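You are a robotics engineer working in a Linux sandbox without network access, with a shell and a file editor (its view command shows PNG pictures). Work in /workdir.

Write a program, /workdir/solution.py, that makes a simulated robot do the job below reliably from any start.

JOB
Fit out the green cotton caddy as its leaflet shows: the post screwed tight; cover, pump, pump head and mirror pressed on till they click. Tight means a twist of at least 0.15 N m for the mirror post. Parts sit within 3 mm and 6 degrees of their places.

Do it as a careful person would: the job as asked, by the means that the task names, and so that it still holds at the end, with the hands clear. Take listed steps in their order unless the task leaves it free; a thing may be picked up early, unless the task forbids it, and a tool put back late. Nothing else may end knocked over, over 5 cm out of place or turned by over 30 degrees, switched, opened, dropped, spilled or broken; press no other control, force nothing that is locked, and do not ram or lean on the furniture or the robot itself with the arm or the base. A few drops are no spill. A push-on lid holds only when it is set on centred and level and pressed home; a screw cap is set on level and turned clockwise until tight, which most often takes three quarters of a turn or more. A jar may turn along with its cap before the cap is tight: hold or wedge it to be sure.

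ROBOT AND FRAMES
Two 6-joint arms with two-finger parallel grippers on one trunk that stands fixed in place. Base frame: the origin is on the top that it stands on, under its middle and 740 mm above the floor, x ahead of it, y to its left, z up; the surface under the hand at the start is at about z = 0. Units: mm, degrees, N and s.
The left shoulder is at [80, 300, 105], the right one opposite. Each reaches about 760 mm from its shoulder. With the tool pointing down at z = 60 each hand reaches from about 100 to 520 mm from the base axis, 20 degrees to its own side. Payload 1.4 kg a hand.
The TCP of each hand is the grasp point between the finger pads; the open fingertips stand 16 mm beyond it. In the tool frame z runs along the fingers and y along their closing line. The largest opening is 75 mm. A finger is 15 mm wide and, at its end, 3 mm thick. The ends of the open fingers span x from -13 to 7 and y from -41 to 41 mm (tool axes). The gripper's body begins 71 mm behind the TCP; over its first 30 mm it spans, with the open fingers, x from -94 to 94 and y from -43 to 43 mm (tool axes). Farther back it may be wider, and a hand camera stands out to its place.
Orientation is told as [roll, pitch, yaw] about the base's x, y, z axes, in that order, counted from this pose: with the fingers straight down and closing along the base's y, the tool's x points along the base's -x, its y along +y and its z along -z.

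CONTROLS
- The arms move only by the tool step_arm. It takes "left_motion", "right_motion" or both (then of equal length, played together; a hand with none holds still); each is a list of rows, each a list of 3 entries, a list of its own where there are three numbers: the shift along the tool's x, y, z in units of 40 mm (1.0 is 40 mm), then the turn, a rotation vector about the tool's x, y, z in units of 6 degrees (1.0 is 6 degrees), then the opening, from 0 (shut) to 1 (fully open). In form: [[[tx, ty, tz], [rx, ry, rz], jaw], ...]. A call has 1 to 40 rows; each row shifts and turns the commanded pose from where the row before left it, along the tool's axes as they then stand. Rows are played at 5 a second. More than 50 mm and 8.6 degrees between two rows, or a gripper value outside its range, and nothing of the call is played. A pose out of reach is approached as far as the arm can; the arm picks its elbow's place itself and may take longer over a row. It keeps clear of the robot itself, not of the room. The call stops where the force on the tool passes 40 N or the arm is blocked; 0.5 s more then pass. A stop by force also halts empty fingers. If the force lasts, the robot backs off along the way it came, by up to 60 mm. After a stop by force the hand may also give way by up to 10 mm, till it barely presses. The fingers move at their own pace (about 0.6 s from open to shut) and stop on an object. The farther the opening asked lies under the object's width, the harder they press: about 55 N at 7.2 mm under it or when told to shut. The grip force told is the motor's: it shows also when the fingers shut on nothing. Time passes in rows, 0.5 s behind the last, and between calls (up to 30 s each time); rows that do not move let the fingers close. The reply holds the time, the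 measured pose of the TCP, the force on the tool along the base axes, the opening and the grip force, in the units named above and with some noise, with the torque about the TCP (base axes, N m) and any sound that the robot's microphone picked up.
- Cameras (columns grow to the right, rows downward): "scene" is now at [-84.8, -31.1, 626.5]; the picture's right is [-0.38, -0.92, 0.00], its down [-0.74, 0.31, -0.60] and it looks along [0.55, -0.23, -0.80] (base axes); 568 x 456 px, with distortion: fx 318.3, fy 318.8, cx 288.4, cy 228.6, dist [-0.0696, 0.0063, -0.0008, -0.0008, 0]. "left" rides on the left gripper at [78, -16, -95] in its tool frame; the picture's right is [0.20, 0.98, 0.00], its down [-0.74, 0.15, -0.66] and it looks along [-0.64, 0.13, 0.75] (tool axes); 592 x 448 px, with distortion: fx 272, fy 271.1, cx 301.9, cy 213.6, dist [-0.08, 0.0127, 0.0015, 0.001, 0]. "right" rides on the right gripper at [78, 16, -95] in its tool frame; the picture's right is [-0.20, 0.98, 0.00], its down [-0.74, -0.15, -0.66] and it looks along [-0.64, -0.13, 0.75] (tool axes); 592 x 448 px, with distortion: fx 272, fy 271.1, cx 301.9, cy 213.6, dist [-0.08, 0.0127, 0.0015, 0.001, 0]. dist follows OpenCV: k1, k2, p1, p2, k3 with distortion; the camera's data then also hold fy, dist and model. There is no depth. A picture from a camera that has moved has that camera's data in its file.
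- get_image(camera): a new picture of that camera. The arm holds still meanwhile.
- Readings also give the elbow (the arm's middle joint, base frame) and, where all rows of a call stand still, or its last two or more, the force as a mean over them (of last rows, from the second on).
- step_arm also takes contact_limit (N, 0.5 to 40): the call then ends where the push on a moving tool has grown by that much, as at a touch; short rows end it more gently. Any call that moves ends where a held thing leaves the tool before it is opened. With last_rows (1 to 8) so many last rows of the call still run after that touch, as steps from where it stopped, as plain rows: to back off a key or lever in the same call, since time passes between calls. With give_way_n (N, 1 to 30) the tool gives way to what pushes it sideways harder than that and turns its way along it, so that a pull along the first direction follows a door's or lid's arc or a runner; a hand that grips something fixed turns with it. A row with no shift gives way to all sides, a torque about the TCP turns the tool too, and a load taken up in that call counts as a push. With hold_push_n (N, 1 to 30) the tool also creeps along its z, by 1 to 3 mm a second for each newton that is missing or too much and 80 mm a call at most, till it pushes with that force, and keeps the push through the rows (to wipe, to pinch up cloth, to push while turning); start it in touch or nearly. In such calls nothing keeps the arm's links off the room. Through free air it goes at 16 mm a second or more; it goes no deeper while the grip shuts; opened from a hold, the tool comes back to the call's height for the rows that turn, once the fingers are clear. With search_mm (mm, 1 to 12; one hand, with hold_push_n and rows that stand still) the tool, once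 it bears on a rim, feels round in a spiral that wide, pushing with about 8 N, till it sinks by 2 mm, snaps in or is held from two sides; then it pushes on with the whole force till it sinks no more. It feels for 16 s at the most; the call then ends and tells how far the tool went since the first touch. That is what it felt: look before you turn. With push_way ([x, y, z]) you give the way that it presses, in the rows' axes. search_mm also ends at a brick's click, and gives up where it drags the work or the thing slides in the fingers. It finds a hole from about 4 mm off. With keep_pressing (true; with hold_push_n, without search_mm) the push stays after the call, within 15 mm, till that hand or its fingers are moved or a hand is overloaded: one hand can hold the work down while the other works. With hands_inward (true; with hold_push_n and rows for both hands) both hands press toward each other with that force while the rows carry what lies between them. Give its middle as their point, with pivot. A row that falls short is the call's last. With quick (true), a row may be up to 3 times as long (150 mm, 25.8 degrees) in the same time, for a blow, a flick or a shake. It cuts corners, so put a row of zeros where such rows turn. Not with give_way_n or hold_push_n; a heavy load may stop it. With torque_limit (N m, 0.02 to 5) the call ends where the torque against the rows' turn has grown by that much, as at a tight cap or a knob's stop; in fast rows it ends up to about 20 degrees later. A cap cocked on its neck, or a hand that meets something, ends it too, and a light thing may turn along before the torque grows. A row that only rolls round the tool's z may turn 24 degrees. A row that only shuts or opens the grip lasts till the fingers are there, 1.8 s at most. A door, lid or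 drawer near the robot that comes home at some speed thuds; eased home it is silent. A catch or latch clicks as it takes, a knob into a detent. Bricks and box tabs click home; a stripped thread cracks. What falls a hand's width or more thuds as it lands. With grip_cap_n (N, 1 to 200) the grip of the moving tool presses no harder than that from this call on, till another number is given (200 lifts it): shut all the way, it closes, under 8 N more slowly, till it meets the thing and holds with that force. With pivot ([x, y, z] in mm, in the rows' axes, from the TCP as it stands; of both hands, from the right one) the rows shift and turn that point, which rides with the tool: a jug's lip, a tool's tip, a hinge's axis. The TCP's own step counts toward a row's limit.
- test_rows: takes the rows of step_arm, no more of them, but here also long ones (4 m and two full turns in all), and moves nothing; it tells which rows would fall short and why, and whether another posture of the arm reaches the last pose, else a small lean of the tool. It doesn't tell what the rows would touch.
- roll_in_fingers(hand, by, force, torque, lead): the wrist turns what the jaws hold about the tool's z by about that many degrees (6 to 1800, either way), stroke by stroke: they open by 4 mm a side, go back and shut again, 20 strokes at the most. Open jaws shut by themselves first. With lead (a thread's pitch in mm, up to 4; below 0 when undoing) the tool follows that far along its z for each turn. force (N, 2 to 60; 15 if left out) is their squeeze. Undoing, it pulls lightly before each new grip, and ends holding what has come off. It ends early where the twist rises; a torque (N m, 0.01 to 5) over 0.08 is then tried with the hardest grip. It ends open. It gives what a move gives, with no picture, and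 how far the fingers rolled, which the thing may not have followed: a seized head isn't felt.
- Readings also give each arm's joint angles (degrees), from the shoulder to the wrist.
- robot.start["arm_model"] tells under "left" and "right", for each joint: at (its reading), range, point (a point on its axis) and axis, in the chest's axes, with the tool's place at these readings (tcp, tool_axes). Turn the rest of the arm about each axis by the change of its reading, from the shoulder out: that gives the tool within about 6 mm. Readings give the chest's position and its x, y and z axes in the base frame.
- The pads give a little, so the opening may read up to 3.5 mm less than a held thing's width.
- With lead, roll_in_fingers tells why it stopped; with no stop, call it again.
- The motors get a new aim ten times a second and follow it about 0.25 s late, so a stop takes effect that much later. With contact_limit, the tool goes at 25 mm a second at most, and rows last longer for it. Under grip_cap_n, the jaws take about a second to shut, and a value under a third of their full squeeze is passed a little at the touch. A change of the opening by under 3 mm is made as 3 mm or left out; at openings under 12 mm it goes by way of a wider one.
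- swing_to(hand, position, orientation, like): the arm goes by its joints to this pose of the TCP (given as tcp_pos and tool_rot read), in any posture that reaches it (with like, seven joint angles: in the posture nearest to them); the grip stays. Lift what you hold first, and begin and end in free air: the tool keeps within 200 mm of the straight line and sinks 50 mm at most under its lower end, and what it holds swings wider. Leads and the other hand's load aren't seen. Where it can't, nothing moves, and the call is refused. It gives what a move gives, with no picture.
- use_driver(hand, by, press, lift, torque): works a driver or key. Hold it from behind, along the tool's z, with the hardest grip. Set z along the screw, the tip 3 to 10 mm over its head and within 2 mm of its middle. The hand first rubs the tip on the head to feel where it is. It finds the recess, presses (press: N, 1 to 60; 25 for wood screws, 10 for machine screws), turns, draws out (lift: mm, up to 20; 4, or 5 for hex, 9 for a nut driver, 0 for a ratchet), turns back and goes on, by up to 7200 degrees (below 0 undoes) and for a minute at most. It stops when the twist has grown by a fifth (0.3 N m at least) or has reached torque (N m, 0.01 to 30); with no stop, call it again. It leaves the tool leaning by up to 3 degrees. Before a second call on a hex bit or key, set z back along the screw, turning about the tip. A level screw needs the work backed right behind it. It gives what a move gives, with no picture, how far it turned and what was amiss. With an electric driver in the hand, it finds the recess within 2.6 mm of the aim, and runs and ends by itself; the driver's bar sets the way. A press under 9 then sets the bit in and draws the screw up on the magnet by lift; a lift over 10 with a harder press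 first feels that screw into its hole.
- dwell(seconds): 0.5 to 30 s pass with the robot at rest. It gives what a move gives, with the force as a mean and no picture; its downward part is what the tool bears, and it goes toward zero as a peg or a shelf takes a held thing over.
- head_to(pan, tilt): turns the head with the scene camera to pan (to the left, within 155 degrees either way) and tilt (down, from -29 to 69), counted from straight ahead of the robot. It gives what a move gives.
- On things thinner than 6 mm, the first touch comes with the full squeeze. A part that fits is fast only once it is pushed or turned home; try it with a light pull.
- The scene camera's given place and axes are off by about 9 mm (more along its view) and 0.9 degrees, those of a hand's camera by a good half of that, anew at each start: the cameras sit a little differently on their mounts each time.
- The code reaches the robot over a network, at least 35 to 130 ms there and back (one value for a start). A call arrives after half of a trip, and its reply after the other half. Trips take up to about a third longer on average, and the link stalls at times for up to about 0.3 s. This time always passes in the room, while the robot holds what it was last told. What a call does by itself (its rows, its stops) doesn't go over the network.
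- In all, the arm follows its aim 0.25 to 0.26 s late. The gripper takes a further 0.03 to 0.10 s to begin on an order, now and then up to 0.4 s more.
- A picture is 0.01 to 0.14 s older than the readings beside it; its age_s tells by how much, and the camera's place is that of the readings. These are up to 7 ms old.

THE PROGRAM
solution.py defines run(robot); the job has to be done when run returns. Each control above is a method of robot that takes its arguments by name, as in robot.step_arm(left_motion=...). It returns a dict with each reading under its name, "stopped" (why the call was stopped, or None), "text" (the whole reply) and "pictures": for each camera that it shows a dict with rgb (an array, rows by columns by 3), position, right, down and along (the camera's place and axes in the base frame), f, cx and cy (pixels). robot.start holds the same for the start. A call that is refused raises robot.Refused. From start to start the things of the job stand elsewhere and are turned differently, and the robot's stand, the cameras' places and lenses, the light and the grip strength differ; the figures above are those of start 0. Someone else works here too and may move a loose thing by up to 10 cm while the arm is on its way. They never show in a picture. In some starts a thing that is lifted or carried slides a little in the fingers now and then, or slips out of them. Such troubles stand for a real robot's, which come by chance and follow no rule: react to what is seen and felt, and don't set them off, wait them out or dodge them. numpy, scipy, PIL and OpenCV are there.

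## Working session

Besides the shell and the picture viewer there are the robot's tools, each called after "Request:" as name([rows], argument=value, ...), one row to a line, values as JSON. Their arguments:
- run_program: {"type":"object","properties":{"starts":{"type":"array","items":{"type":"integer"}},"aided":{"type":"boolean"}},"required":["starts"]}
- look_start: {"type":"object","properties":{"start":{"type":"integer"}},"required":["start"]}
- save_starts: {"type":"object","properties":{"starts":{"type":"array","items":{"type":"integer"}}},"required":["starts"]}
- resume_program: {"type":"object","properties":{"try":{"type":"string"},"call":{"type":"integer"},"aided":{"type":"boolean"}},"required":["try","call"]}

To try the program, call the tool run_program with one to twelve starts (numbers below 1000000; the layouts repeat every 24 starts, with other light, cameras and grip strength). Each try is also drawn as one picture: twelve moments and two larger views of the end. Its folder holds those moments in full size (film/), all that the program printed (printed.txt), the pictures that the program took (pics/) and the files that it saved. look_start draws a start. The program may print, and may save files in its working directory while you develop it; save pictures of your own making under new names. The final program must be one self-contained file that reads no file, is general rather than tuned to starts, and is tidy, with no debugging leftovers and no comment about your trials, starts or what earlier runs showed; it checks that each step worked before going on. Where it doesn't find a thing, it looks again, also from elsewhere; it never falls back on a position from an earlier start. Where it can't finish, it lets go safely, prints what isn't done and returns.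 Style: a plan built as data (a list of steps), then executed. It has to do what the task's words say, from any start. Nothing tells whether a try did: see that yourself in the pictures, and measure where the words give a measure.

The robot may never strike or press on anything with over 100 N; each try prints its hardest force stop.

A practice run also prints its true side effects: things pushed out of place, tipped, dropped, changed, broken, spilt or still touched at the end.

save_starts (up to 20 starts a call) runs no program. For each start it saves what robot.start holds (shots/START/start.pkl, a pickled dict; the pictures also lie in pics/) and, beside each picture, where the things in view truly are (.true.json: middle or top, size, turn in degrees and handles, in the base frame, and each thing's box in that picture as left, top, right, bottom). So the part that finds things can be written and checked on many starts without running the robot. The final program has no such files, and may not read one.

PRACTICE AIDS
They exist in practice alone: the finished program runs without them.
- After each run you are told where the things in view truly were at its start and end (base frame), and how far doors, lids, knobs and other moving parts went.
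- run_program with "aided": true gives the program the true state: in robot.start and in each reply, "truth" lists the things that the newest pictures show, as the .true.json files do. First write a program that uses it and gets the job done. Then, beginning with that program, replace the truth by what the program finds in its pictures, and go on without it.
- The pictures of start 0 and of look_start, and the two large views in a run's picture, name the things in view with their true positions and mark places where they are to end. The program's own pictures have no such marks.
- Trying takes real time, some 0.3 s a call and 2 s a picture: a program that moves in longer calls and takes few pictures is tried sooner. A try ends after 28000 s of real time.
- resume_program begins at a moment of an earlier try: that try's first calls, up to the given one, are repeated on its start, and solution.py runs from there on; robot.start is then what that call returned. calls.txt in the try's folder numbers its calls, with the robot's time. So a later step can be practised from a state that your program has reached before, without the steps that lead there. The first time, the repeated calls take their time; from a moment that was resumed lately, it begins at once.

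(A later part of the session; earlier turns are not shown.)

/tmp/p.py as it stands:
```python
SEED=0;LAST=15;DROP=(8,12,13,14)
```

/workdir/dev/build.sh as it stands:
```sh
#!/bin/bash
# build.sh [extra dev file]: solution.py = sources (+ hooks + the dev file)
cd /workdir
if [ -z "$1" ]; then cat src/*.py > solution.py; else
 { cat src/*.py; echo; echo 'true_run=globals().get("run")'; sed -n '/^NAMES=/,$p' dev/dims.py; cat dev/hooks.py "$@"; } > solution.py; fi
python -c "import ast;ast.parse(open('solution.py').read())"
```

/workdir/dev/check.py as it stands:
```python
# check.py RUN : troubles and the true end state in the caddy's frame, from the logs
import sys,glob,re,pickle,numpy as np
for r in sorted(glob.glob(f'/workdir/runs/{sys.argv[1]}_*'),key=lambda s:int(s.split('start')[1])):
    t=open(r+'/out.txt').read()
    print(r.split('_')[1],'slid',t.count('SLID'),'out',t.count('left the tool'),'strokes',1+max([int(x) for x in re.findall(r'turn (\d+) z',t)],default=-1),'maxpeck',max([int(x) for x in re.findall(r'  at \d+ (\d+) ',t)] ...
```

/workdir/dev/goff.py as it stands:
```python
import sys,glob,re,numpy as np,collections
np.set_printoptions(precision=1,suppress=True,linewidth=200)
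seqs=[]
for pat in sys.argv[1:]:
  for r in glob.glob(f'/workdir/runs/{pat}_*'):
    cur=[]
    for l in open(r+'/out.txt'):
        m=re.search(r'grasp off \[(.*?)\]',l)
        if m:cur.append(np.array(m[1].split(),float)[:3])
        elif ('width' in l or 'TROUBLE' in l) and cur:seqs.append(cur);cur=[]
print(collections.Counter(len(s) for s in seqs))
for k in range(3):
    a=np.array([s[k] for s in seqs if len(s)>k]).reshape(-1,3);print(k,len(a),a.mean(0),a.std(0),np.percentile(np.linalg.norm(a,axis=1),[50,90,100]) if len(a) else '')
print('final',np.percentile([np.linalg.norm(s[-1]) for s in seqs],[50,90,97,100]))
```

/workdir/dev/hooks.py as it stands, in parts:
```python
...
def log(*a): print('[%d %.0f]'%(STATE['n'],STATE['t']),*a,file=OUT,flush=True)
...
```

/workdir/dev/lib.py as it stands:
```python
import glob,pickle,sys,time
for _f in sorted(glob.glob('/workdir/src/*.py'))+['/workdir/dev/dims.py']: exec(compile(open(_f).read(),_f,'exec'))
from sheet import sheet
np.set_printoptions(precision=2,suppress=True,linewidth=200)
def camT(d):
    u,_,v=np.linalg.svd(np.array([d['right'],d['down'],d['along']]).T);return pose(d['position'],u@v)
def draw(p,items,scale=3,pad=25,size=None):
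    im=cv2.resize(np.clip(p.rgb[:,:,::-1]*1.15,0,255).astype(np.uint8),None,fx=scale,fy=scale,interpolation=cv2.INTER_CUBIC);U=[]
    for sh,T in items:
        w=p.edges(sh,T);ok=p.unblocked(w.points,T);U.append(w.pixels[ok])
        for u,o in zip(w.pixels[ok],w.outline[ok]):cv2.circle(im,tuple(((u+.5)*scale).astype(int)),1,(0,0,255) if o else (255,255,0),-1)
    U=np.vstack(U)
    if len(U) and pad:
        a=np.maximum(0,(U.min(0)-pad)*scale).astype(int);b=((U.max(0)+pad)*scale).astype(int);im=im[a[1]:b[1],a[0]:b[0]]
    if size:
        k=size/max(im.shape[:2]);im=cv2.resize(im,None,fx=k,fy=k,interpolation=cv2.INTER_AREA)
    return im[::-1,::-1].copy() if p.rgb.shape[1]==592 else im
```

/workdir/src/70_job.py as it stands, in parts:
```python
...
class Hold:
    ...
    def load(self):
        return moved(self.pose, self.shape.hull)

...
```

```bash
cd /workdir; python dev/check.py 039; python dev/goff.py 039; cat > dev/ends.py <<'E'
# ends.py RUN.. : the true end poses in the caddy's frame (from the last truth of each thing)
import sys,glob,pickle,numpy as np,collections
np.set_printoptions(precision=1,suppress=True,linewidth=200)
D=collections.defaultdict(list)
for pat in sys.argv[1:]:
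  for r in glob.glob(f'/workdir/runs/{pat}_*'):
    L=pickle.load(open(r+'/log.pkl','rb'));T=[p['truth'] for p in L['pics'] if p['truth']]
    done=set()
    for t in T[::-1][:12]:
        c=[x for x in t if x['name']=='caddy base']
        if not c:continue
        c=c[0];a=np.radians(c['yaw']);R=np.array([[np.cos(a),np.sin(a),0],[-np.sin(a),np.cos(a),0],[0,0,1]]);now=set()
        for x in t:
            if x['name'] in done or x is c:continue
            p=R@(np.array(x['centre'])-c['centre']);now.add(x['name'])
            if abs(p[0])<140 and abs(p[1])<50:D[x['name']].append(np.r_[p,x['tilt'],(x['yaw']-c['yaw']+45)%90-45])
        done|=now
for n,v in D.items():
    v=np.array(v);m=np.median(v,0);print('%-18s'%n,len(v),'median',m[:3],'max off xy',np.linalg.norm((v-m)[:,:2],axis=1).max().round(1),'z',v[:,2].min(),v[:,2].max(),'tilt',v[:,3].max(),'yaw',abs(v[:,4]).max())
E
python dev/ends.py 033 037 039; grep -B8 -A2 "TROUBLE a pose" runs/039_start87/out.txt runs/039_start97/out.txt | cut -d/ -f3- | cut -c9-170;  grep -B8 -A6 "TROUBLE no hand" runs/039_start88/out.txt | cut -c1-200
```

```text
start82 slid 1 out 0 strokes 7 maxpeck 1 [] 
start83 slid 0 out 0 strokes 7 maxpeck 1 [] 
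start84 slid 0 out 0 strokes 7 maxpeck 2 [] 
start85 slid 1 out 0 strokes 7 maxpeck 2 [] 
start86 slid 1 out 0 strokes 7 maxpeck 2 [] 
start87 slid 0 out 0 strokes 7 maxpeck 1 ["a pose is out of the left hand's reach", 'the tube is not where it was'] 
start88 slid 0 out 0 strokes 7 maxpeck 3 ['the dish is not where it was', 'no hand can bring the dish to its place'] 
start89 slid 0 out 0 strokes 7 maxpeck 2 [] 
start90 slid 0 out 0 strokes 7 maxpeck 3 [] 
start91 slid 0 out 0 strokes 7 maxpeck 3 [] 
start96 slid 0 out 0 strokes 7 maxpeck 5 ['the caddy has been moved'] 
start97 slid 1 out 0 strokes 7 maxpeck 2 ["a pose is out of the left hand's reach", 'the lid has been moved'] 
Counter({1: 140, 2: 37, 3: 5})
0 182 [ 0.3 -0.3 -0.2] [1.4 1.1 1.8] [2.1 4.  6.7]
1 42 [-0.4 -0.3 -0.5] [1.  0.8 1.6] [1.8 3.2 5.3]
2 5 [ 1.  -0.5  1.2] [1.6 0.4 2.2] [1.4 5.  5.3]
final [1.7 2.7 2.9 5.3]
ring dish          36 median [99.1 12.1 10. ] max off xy 2.0 z 9.0 10.0 tilt 0.0 yaw 42.0
pad tube           36 median [-96.8  -0.2  28. ] max off xy 1.7 z 28.0 28.0 tilt 0.0 yaw 45.0
bud pot            36 median [-28.1  -0.2   9. ] max off xy 1.5 z 9.0 9.0 tilt 0.0 yaw 44.0
toner bottle       36 median [34.  -0.4 24. ] max off xy 1.6 z 24.0 24.0 tilt 0.0 yaw 1.0
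cotton pad stack   72 median [-97.1  -0.7  23. ] max off xy 2.5 z 8.0 38.0 tilt 0.0 yaw 45.0
cotton bud bundle  36 median [-28.1  -1.   29. ] max off xy 2.9 z 29.0 29.0 tilt 0.0 yaw 45.0
tube lid           36 median [-97.   -0.8  74. ] max off xy 2.1 z 74.0 74.0 tilt 0.0 yaw 44.0
face brush         36 median [ 79.3 -28.3  41. ] max off xy 1.8 z 41.0 41.0 tilt 0.0 yaw 41.0
cream spatula      36 median [114.1 -28.5  31. ] max off xy 1.8 z 31.0 31.0 tilt 3.0 yaw 2.0
mirror post        36 median [99.  12.7 55. ] max off xy 1.9 z 55.0 55.0 tilt 0.0 yaw 43.0
toner pump         36 median [34.  -0.4 42. ] max off xy 1.6 z 42.0 42.0 tilt 0.0 yaw 45.0
bud cover          36 median [-28.1  -0.2  46. ] max off xy 1.5 z 46.0 46.0 tilt 0.0 yaw 44.0
pump head          36 median [34.  -0.4 78. ] max off xy 1.6 z 78.0 78.0 tilt 1.0 yaw 45.0
swivel mirror      36 median [ 99.2  12.4 137. ] max off xy 2.5 z 136.0 140.0 tilt 1.0 yaw 1.0
[252 538] STEP bottle left tilt 25 cost 4.2 goal [ 274.7 -180.2    5. ] 0
[260 553]   part bundle [ 0.3 -1.9 -0.1  0.   0.   0. ] [0.55, 0.77, 0.0, 178.0, 1.0]
[260 553]   part bottle [ 2.6 -1.  -0.7  0.   0.  -3.5] [0.53, 0.91, 0.01, 220.0, 1.0]
[262 556]   part bottle [ 0.7  1.2 -0.5  0.   0.  -1.6] [0.53, 0.9, 0.01, 234.0, 1.0]
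[264 559]   part bottle [ 0.5  0.9 -0.2  0.   0.   1.5] [0.45, 0.73, 0.04, 271.0, 1.0]
[264 559]   grasp off [-0.1 -2.2 -1.9  0.6  0.3  1.4]
[267 563]   width 39.6 26.6
[269 564]   held [ 0.2 -0.4  0.8 -0.9  3.3  0.1] [0.4, 0.79] wide [-1.  -0.2  2.3 -0.8 -1.2 -0.3] 0.47 39.6
[269 564] TROUBLE a pose is out of the left hand's reach
[271 566]   held [ 0.3 -0.3  0.9 -0.9  3.4  0.1] [0.4, 0.79] wide [-0.8 -0.1  2.4 -0.8 -1.  -0.3] 0.48 39.6
[273 570]   down [-1.2  0.1  0.4  0.1  0.4 -0. ]

[259 551]   part bottle [-1.3  0.1 -0.8  0.   0.  -0.1] [0.57, 0.89, 0.02, 243.0, 1.0]
[261 554]   part bottle [0.5 0.1 0.  0.  0.  1.4] [0.49, 0.76, 0.03, 287.0, 1.0]
[261 554]   grasp off [-0.6 -0.5  0.4  0.7 -0.1  1.3]
[264 558]   width 39.5 28.6
[266 559]   held [-1.6 -0.1  0.9 -0.5 -0.7 -0.3] [0.52, 0.83] wide [-1.2 -0.1  1.3 -0.5 -0.2 -0.4] 0.53 39.5
[270 570]   held [-0.3 -0.2  0.1  0.4 -0.4 -0.6] [0.29, 0.67] wide [ 0.  -0.2 -4.8 -0.4  7.5 -0.5] 0.51 39.5
[270 570]   SLID
[270 570]   caddy [ 0.5 -1.4  1.1  0.   0.  -0. ] [0.82, 0.82, 0.06, 202.0, 0.23]
[270 570] TROUBLE a pose is out of the left hand's reach
[274 581]   held [-0.4  0.1 -0.1 -0.  -0.7 -0.6] [0.57, 0.8] wide [-0.6  0.  -0.3 -0.1 -0.8 -0.5] 0.57 39.5
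[276 586]   down [-0.2  2.7  0.4  0.7 -0.  -0. ]
[84 209] SNAP 0
[84 209] STEP dish right tilt 5 cost 3.0 goal [ 208.8 -130.2   19. ] 0
[89 221]   part pot [-2.6 -1.6 -0.8  0.   0.   0. ] [0.57, 0.53, 0.15, 237.0, 1.0]
[89 221]   part cover [ 0.7  0.8 -2.4  0.   0.   0. ] [0.78, 0.95, 0.06, 161.0, 0.79]
[89 221]   part dish [-0.1  1.4 -0.   0.   0.   0. ] [0.07, 0.0, 1.0, 249.0, 1.0]
[89 221]   part dish [13.9 -5.8  0.   0.   0.   0. ] [0.1, 0.0, 1.0, 246.0, 1.0]
[89 221] TROUBLE the dish is not where it was
[93 232] SURVEY missing [] cadd 0 leaf -1 rack -1 pump 5 brus 5 spat 6 mirr 6 dish 17 post 2 pot 1 bott 4 tube 3 pads 4 pads 1 bund 4 cove 2 head 4 lid 4 cup -1
[93 232] TROUBLE no hand can bring the dish to its place
[96 267] SURVEY missing [] cadd 0 leaf -1 rack -1 pump 5 brus 5 spat 6 mirr 6 dish 2 post 2 pot 1 bott 4 tube 3 pads 4 pads 1 bund 4 cove 2 head 4 lid 4 cup -1
[96 267] STEP dish right tilt 10 cost 4.5 goal [ 208.8 -130.2   19. ] 0
[104 313]   part pot [ 0.7 -0.4 -0.8  0.   0.   0. ] [0.54, 0.63, 0.22, 205.0, 0.75]
[104 313]   part cover [ 1.3 -1.3 -0.1  0.   0.   0. ] [0.47, 1.0, 0.0, 19.0, 0.1]
[104 313]   part dish [ 1.  0. -1.  0.  0.  0.] [0.71, 0.78, 0.04, 212.0, 0.85]
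[106 315]   part dish [-0.2  0.4 -1.4  0.   0.   0. ] [0.65, 0.71, 0.04, 229.0, 0.85]
```

```bash
cd /workdir; grep -ho "heard: [a-z ]*" runs/03[379]_*/out.txt | sort | uniq -c; echo "SEED=0;LAST=5;DROP=(0,1,2,3,4)" > /tmp/p.py; dev/build.sh dev/x8.py /tmp/p.py; cat dev/resume.py; python dev/resume.py 039_start82:0 039_start87:0 039_start88:0 039_start96:0
```

```text
    144 heard: snap
# resume.py run:k[@time] ...: appends the snapshots to solution.py and prints the calls to resume from
import sys,pickle,zlib,base64
S=[]
for a in sys.argv[1:]:
    r,k=a.split(':');k,*t=k.split('@');s=pickle.load(open(f'/workdir/runs/{r}/log.pkl','rb'))['snaps'][int(k)];S.append(s)
    import re;t=float(t[0]) if t else float(re.search(r'\[\d+ (\d+)\] SNAP %s\n'%k,open(f'/workdir/runs/{r}/out.txt').read())[1])
    rows=[l.split() for l in open(f'/workdir/runs/{r}/calls.txt') if l[0].isdigit()];print(r,[' '.join(x) for x in rows if abs(float(x[1])-t)<1.1])
open('/workdir/solution.py','a').write('\nRESUME=%r\n'%base64.b64encode(zlib.compress(pickle.dumps(S))))
039_start82 ['84 211.8 s step_arm']
039_start87 ['88 211.4 s step_arm', '89 212.2 s step_arm']
039_start88 ['83 208.4 s step_arm', '84 209.1 s step_arm', '85 209.6 s test_rows', '86 209.7 s test_rows', '87 209.8 s test_rows', '88 209.8 s test_rows', '89 209.9 s test_rows', '90 210.0 s test_rows', '91 210.1 s test_rows']
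039_start96 ['82 203.6 s step_arm', '83 204.2 s test_rows', '84 204.4 s test_rows', '85 204.6 s test_rows', '86 204.7 s test_rows', '87 204.8 s test_rows', '88 205.0 s test_rows']
```

Request:
resume_program(try="039_start82", call=84, aided=true)

```text
start 82: the program ran to its end; ended at 1242 s after 545 calls; force stops 0; side effects: none; picture: runs/040_start82/film.png
truly, at the start (base frame, mm): caddy base middle [265.0, -53.0, 16.0], turned -85.0 degrees; ring dish middle [378.0, -96.0, 7.0], turned -89.0 degrees; pad tube middle [226.0, 140.0, 39.0], turned -70.0 degrees; bud pot middle [458.0, -42.0, 20.0], turned -80.0 degrees; toner bottle middle [485.0, 185.0, 35.0], turned -89.0 degrees; cotton pad stack middle [230.0, 244.0, 15.0], turned -82.0 degrees; cotton pad stack middle [318.0, 150.0, 15.0], turned -64.0 degrees; cotton bud bundle middle [413.0, 117.0, 36.0], turned -109.0 degrees; tube lid middle [373.0, 5.0, 14.0], turned -81.0 degrees; face brush middle [364.0, -311.0, 78.0], turned -104.0 degrees; cream spatula middle [412.0, -323.0, 68.0], turned -14.0 degrees; mirror post middle [198.0, -241.0, 49.0], turned -84.0 degrees; toner pump middle [315.0, -300.0, 39.0], turned -104.0 degrees; bud cover middle [468.0, -140.0, 27.0], turned -83.0 degrees; pump head middle [417.0, -220.0, 11.0], turned -79.0 degrees; swivel mirror middle [468.0, -336.0, 84.0], turned -104.0 degrees
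truly, at the end (base frame, mm): caddy base middle [266.0, -53.0, 16.0], turned -85.0 degrees; ring dish middle [286.0, -151.0, 26.0], turned -88.0 degrees; pad tube middle [258.0, 43.0, 44.0], turned -63.0 degrees; bud pot middle [326.0, -14.0, 30.0], turned -72.0 degrees; toner bottle middle [268.0, -87.0, 40.0], turned -175.0 degrees; cotton pad stack middle [230.0, 244.0, 15.0], turned -82.0 degrees; cotton pad stack middle [318.0, 150.0, 15.0], turned -64.0 degrees; cotton bud bundle middle [413.0, 117.0, 36.0], turned -109.0 degrees; tube lid middle [373.0, 5.0, 14.0], turned -81.0 degrees; face brush middle [364.0, -311.0, 78.0], turned -104.0 degrees; cream spatula middle [412.0, -323.0, 68.0], turned -14.0 degrees; mirror post middle [287.0, -151.0, 71.0], turned -8.0 degrees; toner pump middle [315.0, -300.0, 39.0], turned -104.0 degrees; bud cover middle [468.0, -140.0, 27.0], turned -83.0 degrees; pump head middle [417.0, -220.0, 11.0], turned -79.0 degrees; swivel mirror middle [468.0, -336.0, 84.0], turned -104.0 degrees
Trying again: dev drop.
Trying again: no hand can bring the dish to its place.
Trying again: no hand can bring the dish to its place.
Trying again: dev drop.
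Trying again: dev drop.
Trying again: no hand can bring the pot to its place.
Trying again: no hand can bring the pot to its place.
Trying again: the pot is not where it was.
Trying again: the pot is not where it was.
Trying again: dev drop.
Trying again: dev drop.
```

Request:
resume_program(try="039_start87", call=89, aided=true)

```text
start 87: the program ran to its end; ended at 1471 s after 484 calls; force stops 0; side effects: none; picture: runs/041_start87/film.png
truly, at the start (base frame, mm): caddy base middle [263.0, -158.0, 16.0], turned -76.0 degrees; ring dish middle [389.0, -177.0, 7.0], turned -70.0 degrees; pad tube middle [192.0, 52.0, 39.0], turned -121.0 degrees; bud pot middle [471.0, -113.0, 20.0], turned -99.0 degrees; toner bottle middle [437.0, 106.0, 35.0], turned -103.0 degrees; cotton pad stack middle [188.0, 143.0, 15.0], turned -65.0 degrees; cotton pad stack middle [293.0, 132.0, 15.0], turned -85.0 degrees; cotton bud bundle middle [473.0, 32.0, 36.0], turned -86.0 degrees; tube lid middle [335.0, 37.0, 14.0], turned -99.0 degrees; face brush middle [264.0, -404.0, 78.0], turned -80.0 degrees; cream spatula middle [313.0, -395.0, 68.0], turned 10.0 degrees; mirror post middle [300.0, -327.0, 49.0], turned -90.0 degrees; bud cover middle [459.0, -253.0, 27.0], turned -90.0 degrees; pump head middle [455.0, -332.0, 11.0], turned -112.0 degrees; swivel mirror middle [369.0, -385.0, 84.0], turned -80.0 degrees; drawer divider middle [411.0, 276.0, 17.0], turned -90.0 degrees
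truly, at the end (base frame, mm): caddy base middle [263.0, -158.0, 16.0], turned -76.0 degrees; ring dish middle [338.0, -224.0, 18.0], turned -76.0 degrees; pad tube middle [194.0, 45.0, 39.0], turned -118.0 degrees; bud pot middle [255.0, -130.0, 25.0], turned -82.0 degrees; toner bottle middle [270.0, -191.0, 40.0], turned -166.0 degrees; cotton pad stack middle [188.0, 143.0, 15.0], turned -65.0 degrees; cotton pad stack middle [293.0, 132.0, 15.0], turned -85.0 degrees; cotton bud bundle middle [473.0, 32.0, 36.0], turned -86.0 degrees; tube lid middle [335.0, 37.0, 14.0], turned -99.0 degrees; face brush middle [264.0, -404.0, 78.0], turned -80.0 degrees; cream spatula middle [313.0, -395.0, 68.0], turned 10.0 degrees; mirror post middle [299.0, -251.0, 71.0], turned 28.0 degrees; toner pump middle [214.0, -412.0, 39.0], turned -80.0 degrees; bud cover middle [459.0, -253.0, 27.0], turned -90.0 degrees; pump head middle [455.0, -332.0, 11.0], turned -112.0 degrees; swivel mirror middle [369.0, -385.0, 84.0], turned -80.0 degrees
Trying again: dev drop.
Trying again: no hand can bring the dish to its place.
Trying again: no hand can bring the dish to its place.
Trying again: no hand can bring the dish to its place.
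Trying again: no hand can bring the dish to its place.
Trying again: dev drop.
Trying again: dev drop.
Trying again: no hand can bring the pot to its place.
Trying again: no hand can bring the pot to its place.
Trying again: a pose is out of the left hand's reach.
Trying again: the tube is not where it was.
Trying again: dev drop.
Trying again: the tube is not where it was.
Trying again: the tube is not where it was.
Trying again: the tube is not where it was.
```

Request:
resume_program(try="039_start88", call=84, aided=true)

```text
start 88: the program ran to its end; ended at 1178 s after 734 calls; force stops 0; side effects: none; picture: runs/042_start88/film.png
truly, at the start (base frame, mm): caddy base middle [229.0, -49.0, 16.0], turned -111.0 degrees; ring dish middle [385.0, -65.0, 7.0], turned -88.0 degrees; pad tube middle [290.0, 140.0, 39.0], turned -90.0 degrees; bud pot middle [474.0, 0.0, 20.0], turned -101.0 degrees; toner bottle middle [460.0, 173.0, 35.0], turned -124.0 degrees; cotton pad stack middle [207.0, 172.0, 15.0], turned -68.0 degrees; cotton pad stack middle [374.0, 223.0, 15.0], turned -86.0 degrees; cotton bud bundle middle [486.0, 107.0, 36.0], turned -98.0 degrees; tube lid middle [378.0, 107.0, 14.0], turned -85.0 degrees; face brush middle [308.0, -335.0, 78.0], turned -83.0 degrees; cream spatula middle [358.0, -329.0, 68.0], turned 7.0 degrees; mirror post middle [394.0, -240.0, 49.0], turned -117.0 degrees; toner pump middle [258.0, -341.0, 39.0], turned -83.0 degrees; bud cover middle [415.0, -148.0, 27.0], turned -112.0 degrees; pump head middle [460.0, -233.0, 11.0], turned -121.0 degrees; swivel mirror middle [414.0, -322.0, 84.0], turned -83.0 degrees
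truly, at the end (base frame, mm): caddy base middle [229.0, -49.0, 16.0], turned -111.0 degrees; ring dish middle [205.0, -146.0, 25.0], turned -91.0 degrees; pad tube middle [263.0, 41.0, 44.0], turned -75.0 degrees; bud pot middle [238.0, -23.0, 25.0], turned -127.0 degrees; toner bottle middle [476.0, 5.0, 35.0], turned 120.0 degrees; cotton pad stack middle [207.0, 172.0, 15.0], turned -68.0 degrees; cotton pad stack middle [374.0, 223.0, 15.0], turned -86.0 degrees; cotton bud bundle middle [486.0, 107.0, 36.0], turned -98.0 degrees; tube lid middle [377.0, 111.0, 14.0], turned -85.0 degrees; face brush middle [308.0, -335.0, 78.0], turned -83.0 degrees; cream spatula middle [358.0, -329.0, 68.0], turned 7.0 degrees; mirror post middle [205.0, -147.0, 71.0], turned 10.0 degrees; toner pump middle [258.0, -341.0, 39.0], turned -83.0 degrees; bud cover middle [415.0, -148.0, 27.0], turned -112.0 degrees; pump head middle [460.0, -233.0, 11.0], turned -121.0 degrees; swivel mirror middle [414.0, -322.0, 84.0], turned -83.0 degrees
Trying again: the dish is not where it was.
Trying again: dev drop.
Trying again: dev drop.
Trying again: dev drop.
Trying again: dev drop.
Trying again: the bottle is not where it was.
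Trying again: no hand can bring the bottle to its place.
Trying again: no hand can bring the bottle to its place.
Trying again: the bottle is not where it was.
Trying again: dev drop.
```

```bash
cd /workdir; for r in runs/04[0-2]_*; do echo $r; grep "DROPPED\|TRUE\|RESULT\|TROUBLE\|Error" $r/out.txt | grep -v "dev drop" | cut -c1-130 | head -40; done
```

```text
runs/040_start82
[102 242] DROPPED dish 3 10 [ 350.5 -111.5   29.4]
[105 248]   TRUE dish [([355.0, -111.0, 7.0], 0)] seen (array([ 340.1, -110.4]), 90)
[105 248] TROUBLE no hand can bring the dish to its place
[108 283]   TRUE dish [([355.0, -111.0, 7.0], 0)] seen (array([ 340.1, -110.5]), 90)
[108 283] TROUBLE no hand can bring the dish to its place
[117 357]   TRUE dish [([355.0, -111.0, 7.0], 0)] seen (array([ 348.9, -113.5]), 0)
[147 409] RESULT ok dish
[167 438] DROPPED post 9 15 [ 186.  -128.7   34.9]
[171 445]   TRUE post [([191.0, -126.0, 49.0], 0)] seen (array([ 187.4, -127.8]), 0)
[274 713] RESULT ok post
[296 753] DROPPED pot 17 23 [308.5 -17.9  41. ]
[300 761]   TRUE pot [([326.0, -14.0, 30.0], 30)] seen (array([322.7, -15.3]), 90)
[300 761] TROUBLE no hand can bring the pot to its place
[304 811]   TRUE pot [([326.0, -14.0, 30.0], 30)] seen (array([322.2, -15. ]), 90)
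[304 811] TROUBLE no hand can bring the pot to its place
[309 884]   TRUE pot [([326.0, -14.0, 30.0], 30)] seen (array([323.1, -17.1]), 90)
[317 916] TROUBLE the pot is not where it was
[325 957]   TRUE pot [([326.0, -14.0, 30.0], 30)] seen (array([323.2, -15.9]), 90)
[333 986] TROUBLE the pot is not where it was
[343 1023]   TRUE pot [([326.0, -14.0, 30.0], 30)] seen (array([347.6,   0.2]), 90)
[343 1023] TROUBLE no hand can bring the pot to its place
[343 1023] RESULT FAILED pot no hand can bring the pot to its place
[368 1080] DROPPED bottle 4 34 [477.5 172.1  65.4]
[373 1102]   TRUE bottle [([482.0, 175.0, 35.0], 0)] seen (array([471.6, 173.9]), 0)
[401 1146] RESULT ok bottle
[421 1176] DROPPED tube 6 9 [164.9  50.5  29.6]
[424 1183]   TRUE tube [([169.0, 53.0, 39.0], 0)] seen (array([165.8,  51. ]), 0)
[452 1234] RESULT ok tube
runs/041_start87
[107 242] DROPPED dish 7 11 [ 340.7 -214.6   43.3]
[111 249]   TRUE dish [([336.0, -224.0, 18.0], 34)] seen (array([ 337.6, -213.7]), 90)
[111 249] TROUBLE no hand can bring the dish to its place
[115 288]   TRUE dish [([336.0, -224.0, 18.0], 34)] seen (array([ 337.4, -213.4]), 90)
[115 288] TROUBLE no hand can bring the dish to its place
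[126 372]   TRUE dish [([336.0, -224.0, 18.0], 34)] seen (array([304.1, -98. ]), 90)
[126 372] TROUBLE no hand can bring the dish to its place
[140 451]   TRUE dish [([336.0, -224.0, 18.0], 34)] seen (array([304.1, -97.8]), 90)
[140 451] TROUBLE no hand can bring the dish to its place
[146 475]   TRUE dish [([336.0, -224.0, 18.0], 34)] seen (array([ 334. , -212.9]), 90)
[146 475] TROUBLE no hand can bring the dish to its place
[146 475] RESULT FAILED dish no hand can bring the dish to its place
[168 532] DROPPED post 8 18 [ 308.3 -289.5   38.4]
[172 538]   TRUE post [([304.0, -301.0, 49.0], 0)] seen (array([ 306.3, -289.8]), 0)
[275 797] RESULT ok post
[295 827] DROPPED pot 3 20 [446.6 -96.6  25.5]
[298 833]   TRUE pot [([431.0, -122.0, 20.0], 0)] seen (array([ 424.8, -107.7]), 90)
[298 833] TROUBLE no hand can bring the pot to its place
[302 872]   TRUE pot [([431.0, -122.0, 20.0], 0)] seen (array([ 425.3, -107.9]), 90)
[302 872] TROUBLE no hand can bring the pot to its place
[305 902]   TRUE pot [([431.0, -122.0, 20.0], 0)] seen (array([ 431.6, -109.7]), 0)
[335 967] RESULT ok pot
[356 1007] TROUBLE a pose is out of the left hand's reach
[366 1023]   TRUE bottle [([433.0, 107.0, 35.0], 0)] seen (array([435.5, 117.1]), 0)
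[394 1073] RESULT ok bottle
[402 1090] TROUBLE the tube is not where it was
[406 1100]   TRUE tube [([192.0, 52.0, 39.0], 0)] seen (array([193.9,  61.3]), 0)
[422 1135] DROPPED tube 2 15 [202.   45.5  26.2]
[435 1157]   TRUE tube [([194.0, 45.0, 39.0], 0)] seen (array([194.4,  60. ]), 0)
[444 1191] TROUBLE the tube is not where it was
[458 1249]   TRUE tube [([194.0, 45.0, 39.0], 0)] seen (array([193.6,  65.1]), 90)
[466 1280] TROUBLE the tube is not where it was
[480 1335]   TRUE tube [([194.0, 45.0, 39.0], 0)] seen (array([193.1,  68.4]), 90)
[488 1366] TROUBLE the tube is not where it was
[511 1471]   TRUE tube [([194.0, 45.0, 39.0], 0)] seen False
[511 1471] TROUBLE the tube is not to be seen
[511 1471] RESULT FAILED tube the tube is not to be seen
runs/042_start88
[89 220] TROUBLE the dish is not where it was
[93 231]   TRUE dish [([480.0, -69.0, 7.0], 0)] seen (array([483.6, -55.4]), 0)
[109 286] DROPPED dish 5 32 [446.5 -54.4  31.3]
[115 300]   TRUE dish [([442.0, -68.0, 7.0], 0)] seen (array([445. , -54.4]), 0)
[146 371] RESULT ok dish
[165 397] DROPPED post 11 23 [ 310.  -155.8   41. ]
[168 402]   TRUE post [([305.0, -171.0, 49.0], 0)] seen (array([ 307.3, -154.3]), 0)
[270 652] RESULT ok post
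[292 693] DROPPED pot 2 20 [457.2   1.1  16.1]
[303 710]   TRUE pot [([471.0, 0.0, 20.0], 0)] seen (array([474.6,  17.1]), 0)
[329 764] RESULT ok pot
[350 796] DROPPED bottle 13 35 [388.1 104.3  57.5]
[353 802]   TRUE bottle [([386.0, -4.0, 20.0], 90)] seen (array([397.5,  19. ]), 90)
[417 925] TROUBLE the bottle is not where it was
[423 942]   TRUE bottle [([476.0, 5.0, 35.0], 180)] seen (array([506.5,  20.3]), 90)
[423 942] TROUBLE no hand can bring the bottle to its place
[426 962]   TRUE bottle [([476.0, 5.0, 35.0], 180)] seen (array([506.5,  20.1]), 90)
[426 962] TROUBLE no hand can bring the bottle to its place
[429 982]   TRUE bottle [([476.0, 5.0, 35.0], 180)] seen (array([492.,  18.]), 0)
[437 1016] TROUBLE the bottle is not where it was
[444 1051]   TRUE bottle [([476.0, 5.0, 35.0], 180)] seen (array([484.2,  17.2]), 90)
[452 1084] TROUBLE the bottle is not where it was
[452 1084] RESULT FAILED bottle the bottle is not where it was
[473 1119] DROPPED tube 1 11 [297.6 153.7  30.4]
[477 1126]   TRUE tube [([287.0, 129.0, 39.0], 0)] seen (array([297.4, 145.2]), 0)
[505 1170] RESULT ok tube
```

```bash
cd /workdir; grep -n "part tube\|STEP tube\|replan tube\|TROUBLE the tube" runs/041_start87/out.txt runs/039_start87/out.txt | cut -d/ -f3 | cut -c9-150 | head -30; cat dev/show.py; cat dev/snap.py
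```

```text
181:[394 1073] STEP tube right tilt 10 cost 2.1 goal [241.9 -54.    5. ] 0
183:[402 1090]   part tube [-1.2  3.   0.   0.   0.   0. ] [0.42, 0.93, 0.07, 193.0, 1.0]
184:[402 1090]   part tube [-1.2  3.   0.   0.   0.   0. ] [0.42, 0.94, 0.07, 193.0, 1.0]
185:[402 1090] TROUBLE the tube is not where it was
188:[406 1100] STEP tube left tilt 5 cost 2.3 goal [241.9 -54.    5. ] 0
190:[410 1120]   part tube [ 0.3 -1.   0.2  0.   0.   0. ] [0.69, 0.88, 0.14, 187.0, 1.0]
191:[412 1122]   part tube [ 0.4 -0.4  0.2  0.   0.   0. ] [0.68, 0.91, 0.11, 198.0, 1.0]
192:[414 1124]   part tube [-0.1  0.   0.5  0.   0.   0. ] [0.67, 0.87, 0.07, 230.0, 1.0]
202:[435 1157] STEP tube right tilt 10 cost 2.6 goal [241.9 -54.    5. ] 0
204:[444 1191]   part tube [ 1.2 -4.6  0.1  0.   0.   0. ] [0.44, 0.93, 0.08, 194.0, 1.0]
205:[444 1191]   part tube [ 1.2 -4.6  0.1  0.   0.   0. ] [0.44, 0.93, 0.08, 194.0, 1.0]
206:[444 1191] TROUBLE the tube is not where it was
217:[458 1249] STEP tube right tilt 62 cost 5.1 goal [193.6  65.1   0. ] 0
219:[466 1280]   part tube [-0.4 -3.5 -0.3 -4.6  0.   0. ] [0.29, 0.83, 0.17, 191.0, 1.0]
220:[466 1280]   part tube [-0.3 16.9 -4.  20.2 -0.  -0. ] [0.35, 0.94, 0.07, 186.0, 1.0]
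221:[466 1280] TROUBLE the tube is not where it was
232:[480 1335] STEP tube right tilt 55 cost 4.8 goal [193.1  68.4   0. ] 0
235:[488 1366]   part tube [ 0.1 -4.1 -3.2 -4.3  0.   0. ] [0.31, 0.91, 0.09, 189.0, 1.0]
236:[488 1366]   part tube [ 0.2 -4.2 -3.3 -4.4  0.   0. ] [0.31, 0.91, 0.09, 190.0, 1.0]
237:[488 1366] TROUBLE the tube is not where it was
253:[511 1471] TROUBLE the tube is not to be seen
136:[307 637] STEP tube right tilt 10 cost 2.1 goal [242.7 -53.5   5. ] 0
138:[315 655]   part tube [-0.9  2.4 -0.   0.   0.   0. ] [0.44, 0.93, 0.08, 195.0, 1.0]
139:[315 655]   part tube [-0.9  2.4 -0.   0.   0.   0. ] [0.44, 0.93, 0.08, 195.0, 1.0]
140:[315 655] TROUBLE the tube is not where it was
142:[319 664] STEP tube left tilt 5 cost 2.3 goal [242.7 -53.5   5. ] 0
144:[323 690]   part tube [-0.2 -1.1  0.1  0.   0.   0. ] [0.7, 0.91, 0.12, 187.0, 1.0]
145:[325 691]   part tube [-0.2 -0.4  0.3  0.   0.   0. ] [0.7, 0.93, 0.1, 198.0, 1.0]
146:[327 693]   part tube [0.3 0.  0.4 0.  0.  0. ] [0.68, 0.88, 0.07, 230.0, 1.0]
# show.py run call[:name] ... : the fits of those calls drawn on their pictures
from lib import *
def load(run): return pickle.load(open(f'/workdir/runs/{run}/log.pkl','rb'))
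def pic(L,d):
    P=L['pics'][d['id']];p=Picture(dict(P['data'],rgb=cv2.imdecode(P['data']['rgb'],1)),d["camera"],d["gain"]);p.blockers=d['blockers'].astype(float);p.tool=d['tool'];p.truth=P['truth'];return p
def mosaic(ims,cols,out):
    h=max(i.shape[0] for i in ims);w=max(i.shape[1] for i in ims);M=np.zeros((h*((len(ims)+cols-1)//cols),w*cols,3),np.uint8)
    for k,i in enumerate(ims):M[k//cols*h:k//cols*h+i.shape[0],k%cols*w:k%cols*w+i.shape[1]]=i
    cv2.imwrite('/workdir/v/'+out,M)
if __name__=='__main__':
    L=load(sys.argv[1]);ims=[];size=640 if len(sys.argv)<7 else 440
    for a in sys.argv[2:]:
        n,*nm=a.split(':');F={f['name']:f for f in L['fits'] if f['n']==int(n) and (not nm or f['name'] in nm)}
        if not F:
            P=next(p for p in L['pics'] if p['n']==int(n));im=cv2.imdecode(P['data']['rgb'],1)[:,:,::-1];im=im[::-1,::-1] if im.shape[1]==592 else im
            im=cv2.resize(im,None,fx=size/592,fy=size/592)
        else:
            f=list(F.values())[-1];p=pic(L,f['pics'][0])
            if len(F)>1:p.blockers=p.blockers[:10]
            im=draw(p,[(SHAPES[k],g['match'][0]) for k,g in F.items()],3,25 if nm else 0,size)
        im=np.ascontiguousarray(im);cv2.putText(im,a,(4,14),0,.5,(0,255,255));ims.append(im)
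    mosaic(ims,2 if len(ims)<5 else 3,'s.png')
from show import *
import types
class R:
    def test_rows(s,**k):return dict(text='')
def snap(run,k):
    L=load(run)
    class U(pickle.Unpickler):
        def find_class(s,m,n):
            return globals()[n] if n in('Choice','Hold','Grip','Step') else super().find_class(m,n)
    import io;st=U(io.BytesIO(L['snaps'][k])).load();room=Room();room.__dict__.update(st['room']);arms={}
    for s,d in st['arms'].items():
        A=arms[s]=Arm.__new__(Arm);A.__dict__.update(d);A.robot=R();A.reply={s+'_width':60}
    arms['left'].twin,arms['right'].twin=arms['right'],arms['left'];return L,room,arms,st
if __name__=='__main__':
  for a in sys.argv[1:]:
    run,part=a.split(':');k=[s.part for s in PLAN].index(part);st=PLAN[k];L,room,arms,S=snap(run,k)
    seat=pose(moved(room.poses[st.host],st.seat),(0,0,heading(room.poses['caddy'])))
    g=GRIPS[kind(part)];F=room.poses[part];print(a,F[:3,3],round(heading(F)),'seat',seat[:3,3],round(heading(seat)))
    for arm in arms.values():
      for tilt in sorted(g.tilts):
        lift=RACK_TOP-F[2,3]+15 if F[2,3]>2 else 30
        o=[best_turn(room,arm,g,tilt,F,lift,SPARE,[part]),best_turn(room,arm,g,tilt,seat,st.rims[0]+14,7,[part])]
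        if o[0][1] is not None or o[1][1] is not None:print(' ',arm.side,tilt,[(round(float(c),1),None if t is None else round(heading(t@DOWN))) for c,t in o])
    n1=L['snaps'].get(k+1) and snap(run,k+1)[3]['n'] or 1e9
    T=[c['rd']['text'] for c in L['calls'] if c['name']=='test_rows' and S['n']<=c['n']<n1]
    import collections,re;print(collections.Counter(re.sub(r'[\d.]+','N',t)[:170] for t in T).most_common(3))
```

```bash
cd /workdir/dev; python show.py 041_start87 402:tube 410:tube 444:tube 300:caddy 2>&1 | tail -3
```

```text
  File "/workdir/dev/show.py", line 15, in <module>
    P=next(p for p in L['pics'] if p['n']==int(n));im=cv2.imdecode(P['data']['rgb'],1)[:,:,::-1];im=im[::-1,::-1] if im.shape[1]==592 else im
StopIteration
```

View /workdir/v/s.png

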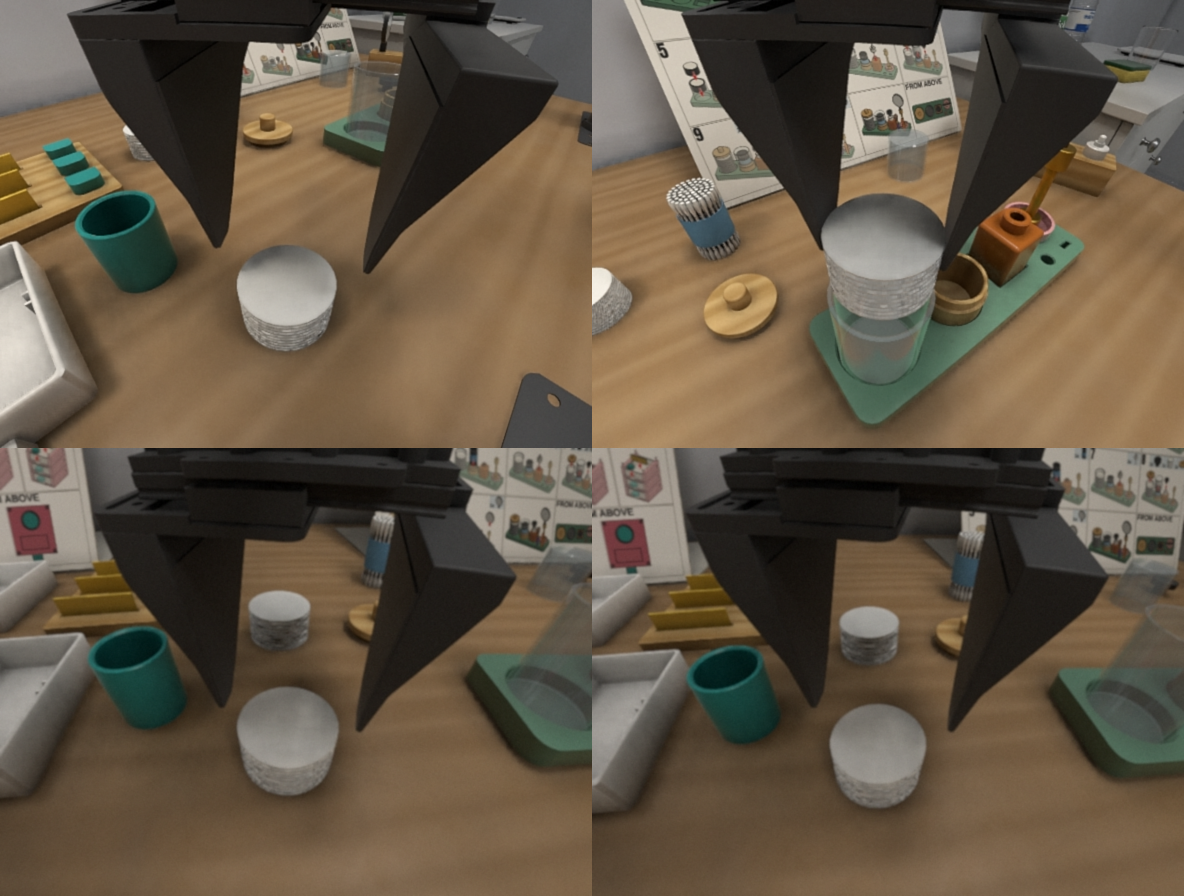

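```bash
cd /workdir/dev; python show.py 041_start87 402:tube 410:tube 444:tube 466:tube 2>&1 | tail -3
```

```text
(no output)
```

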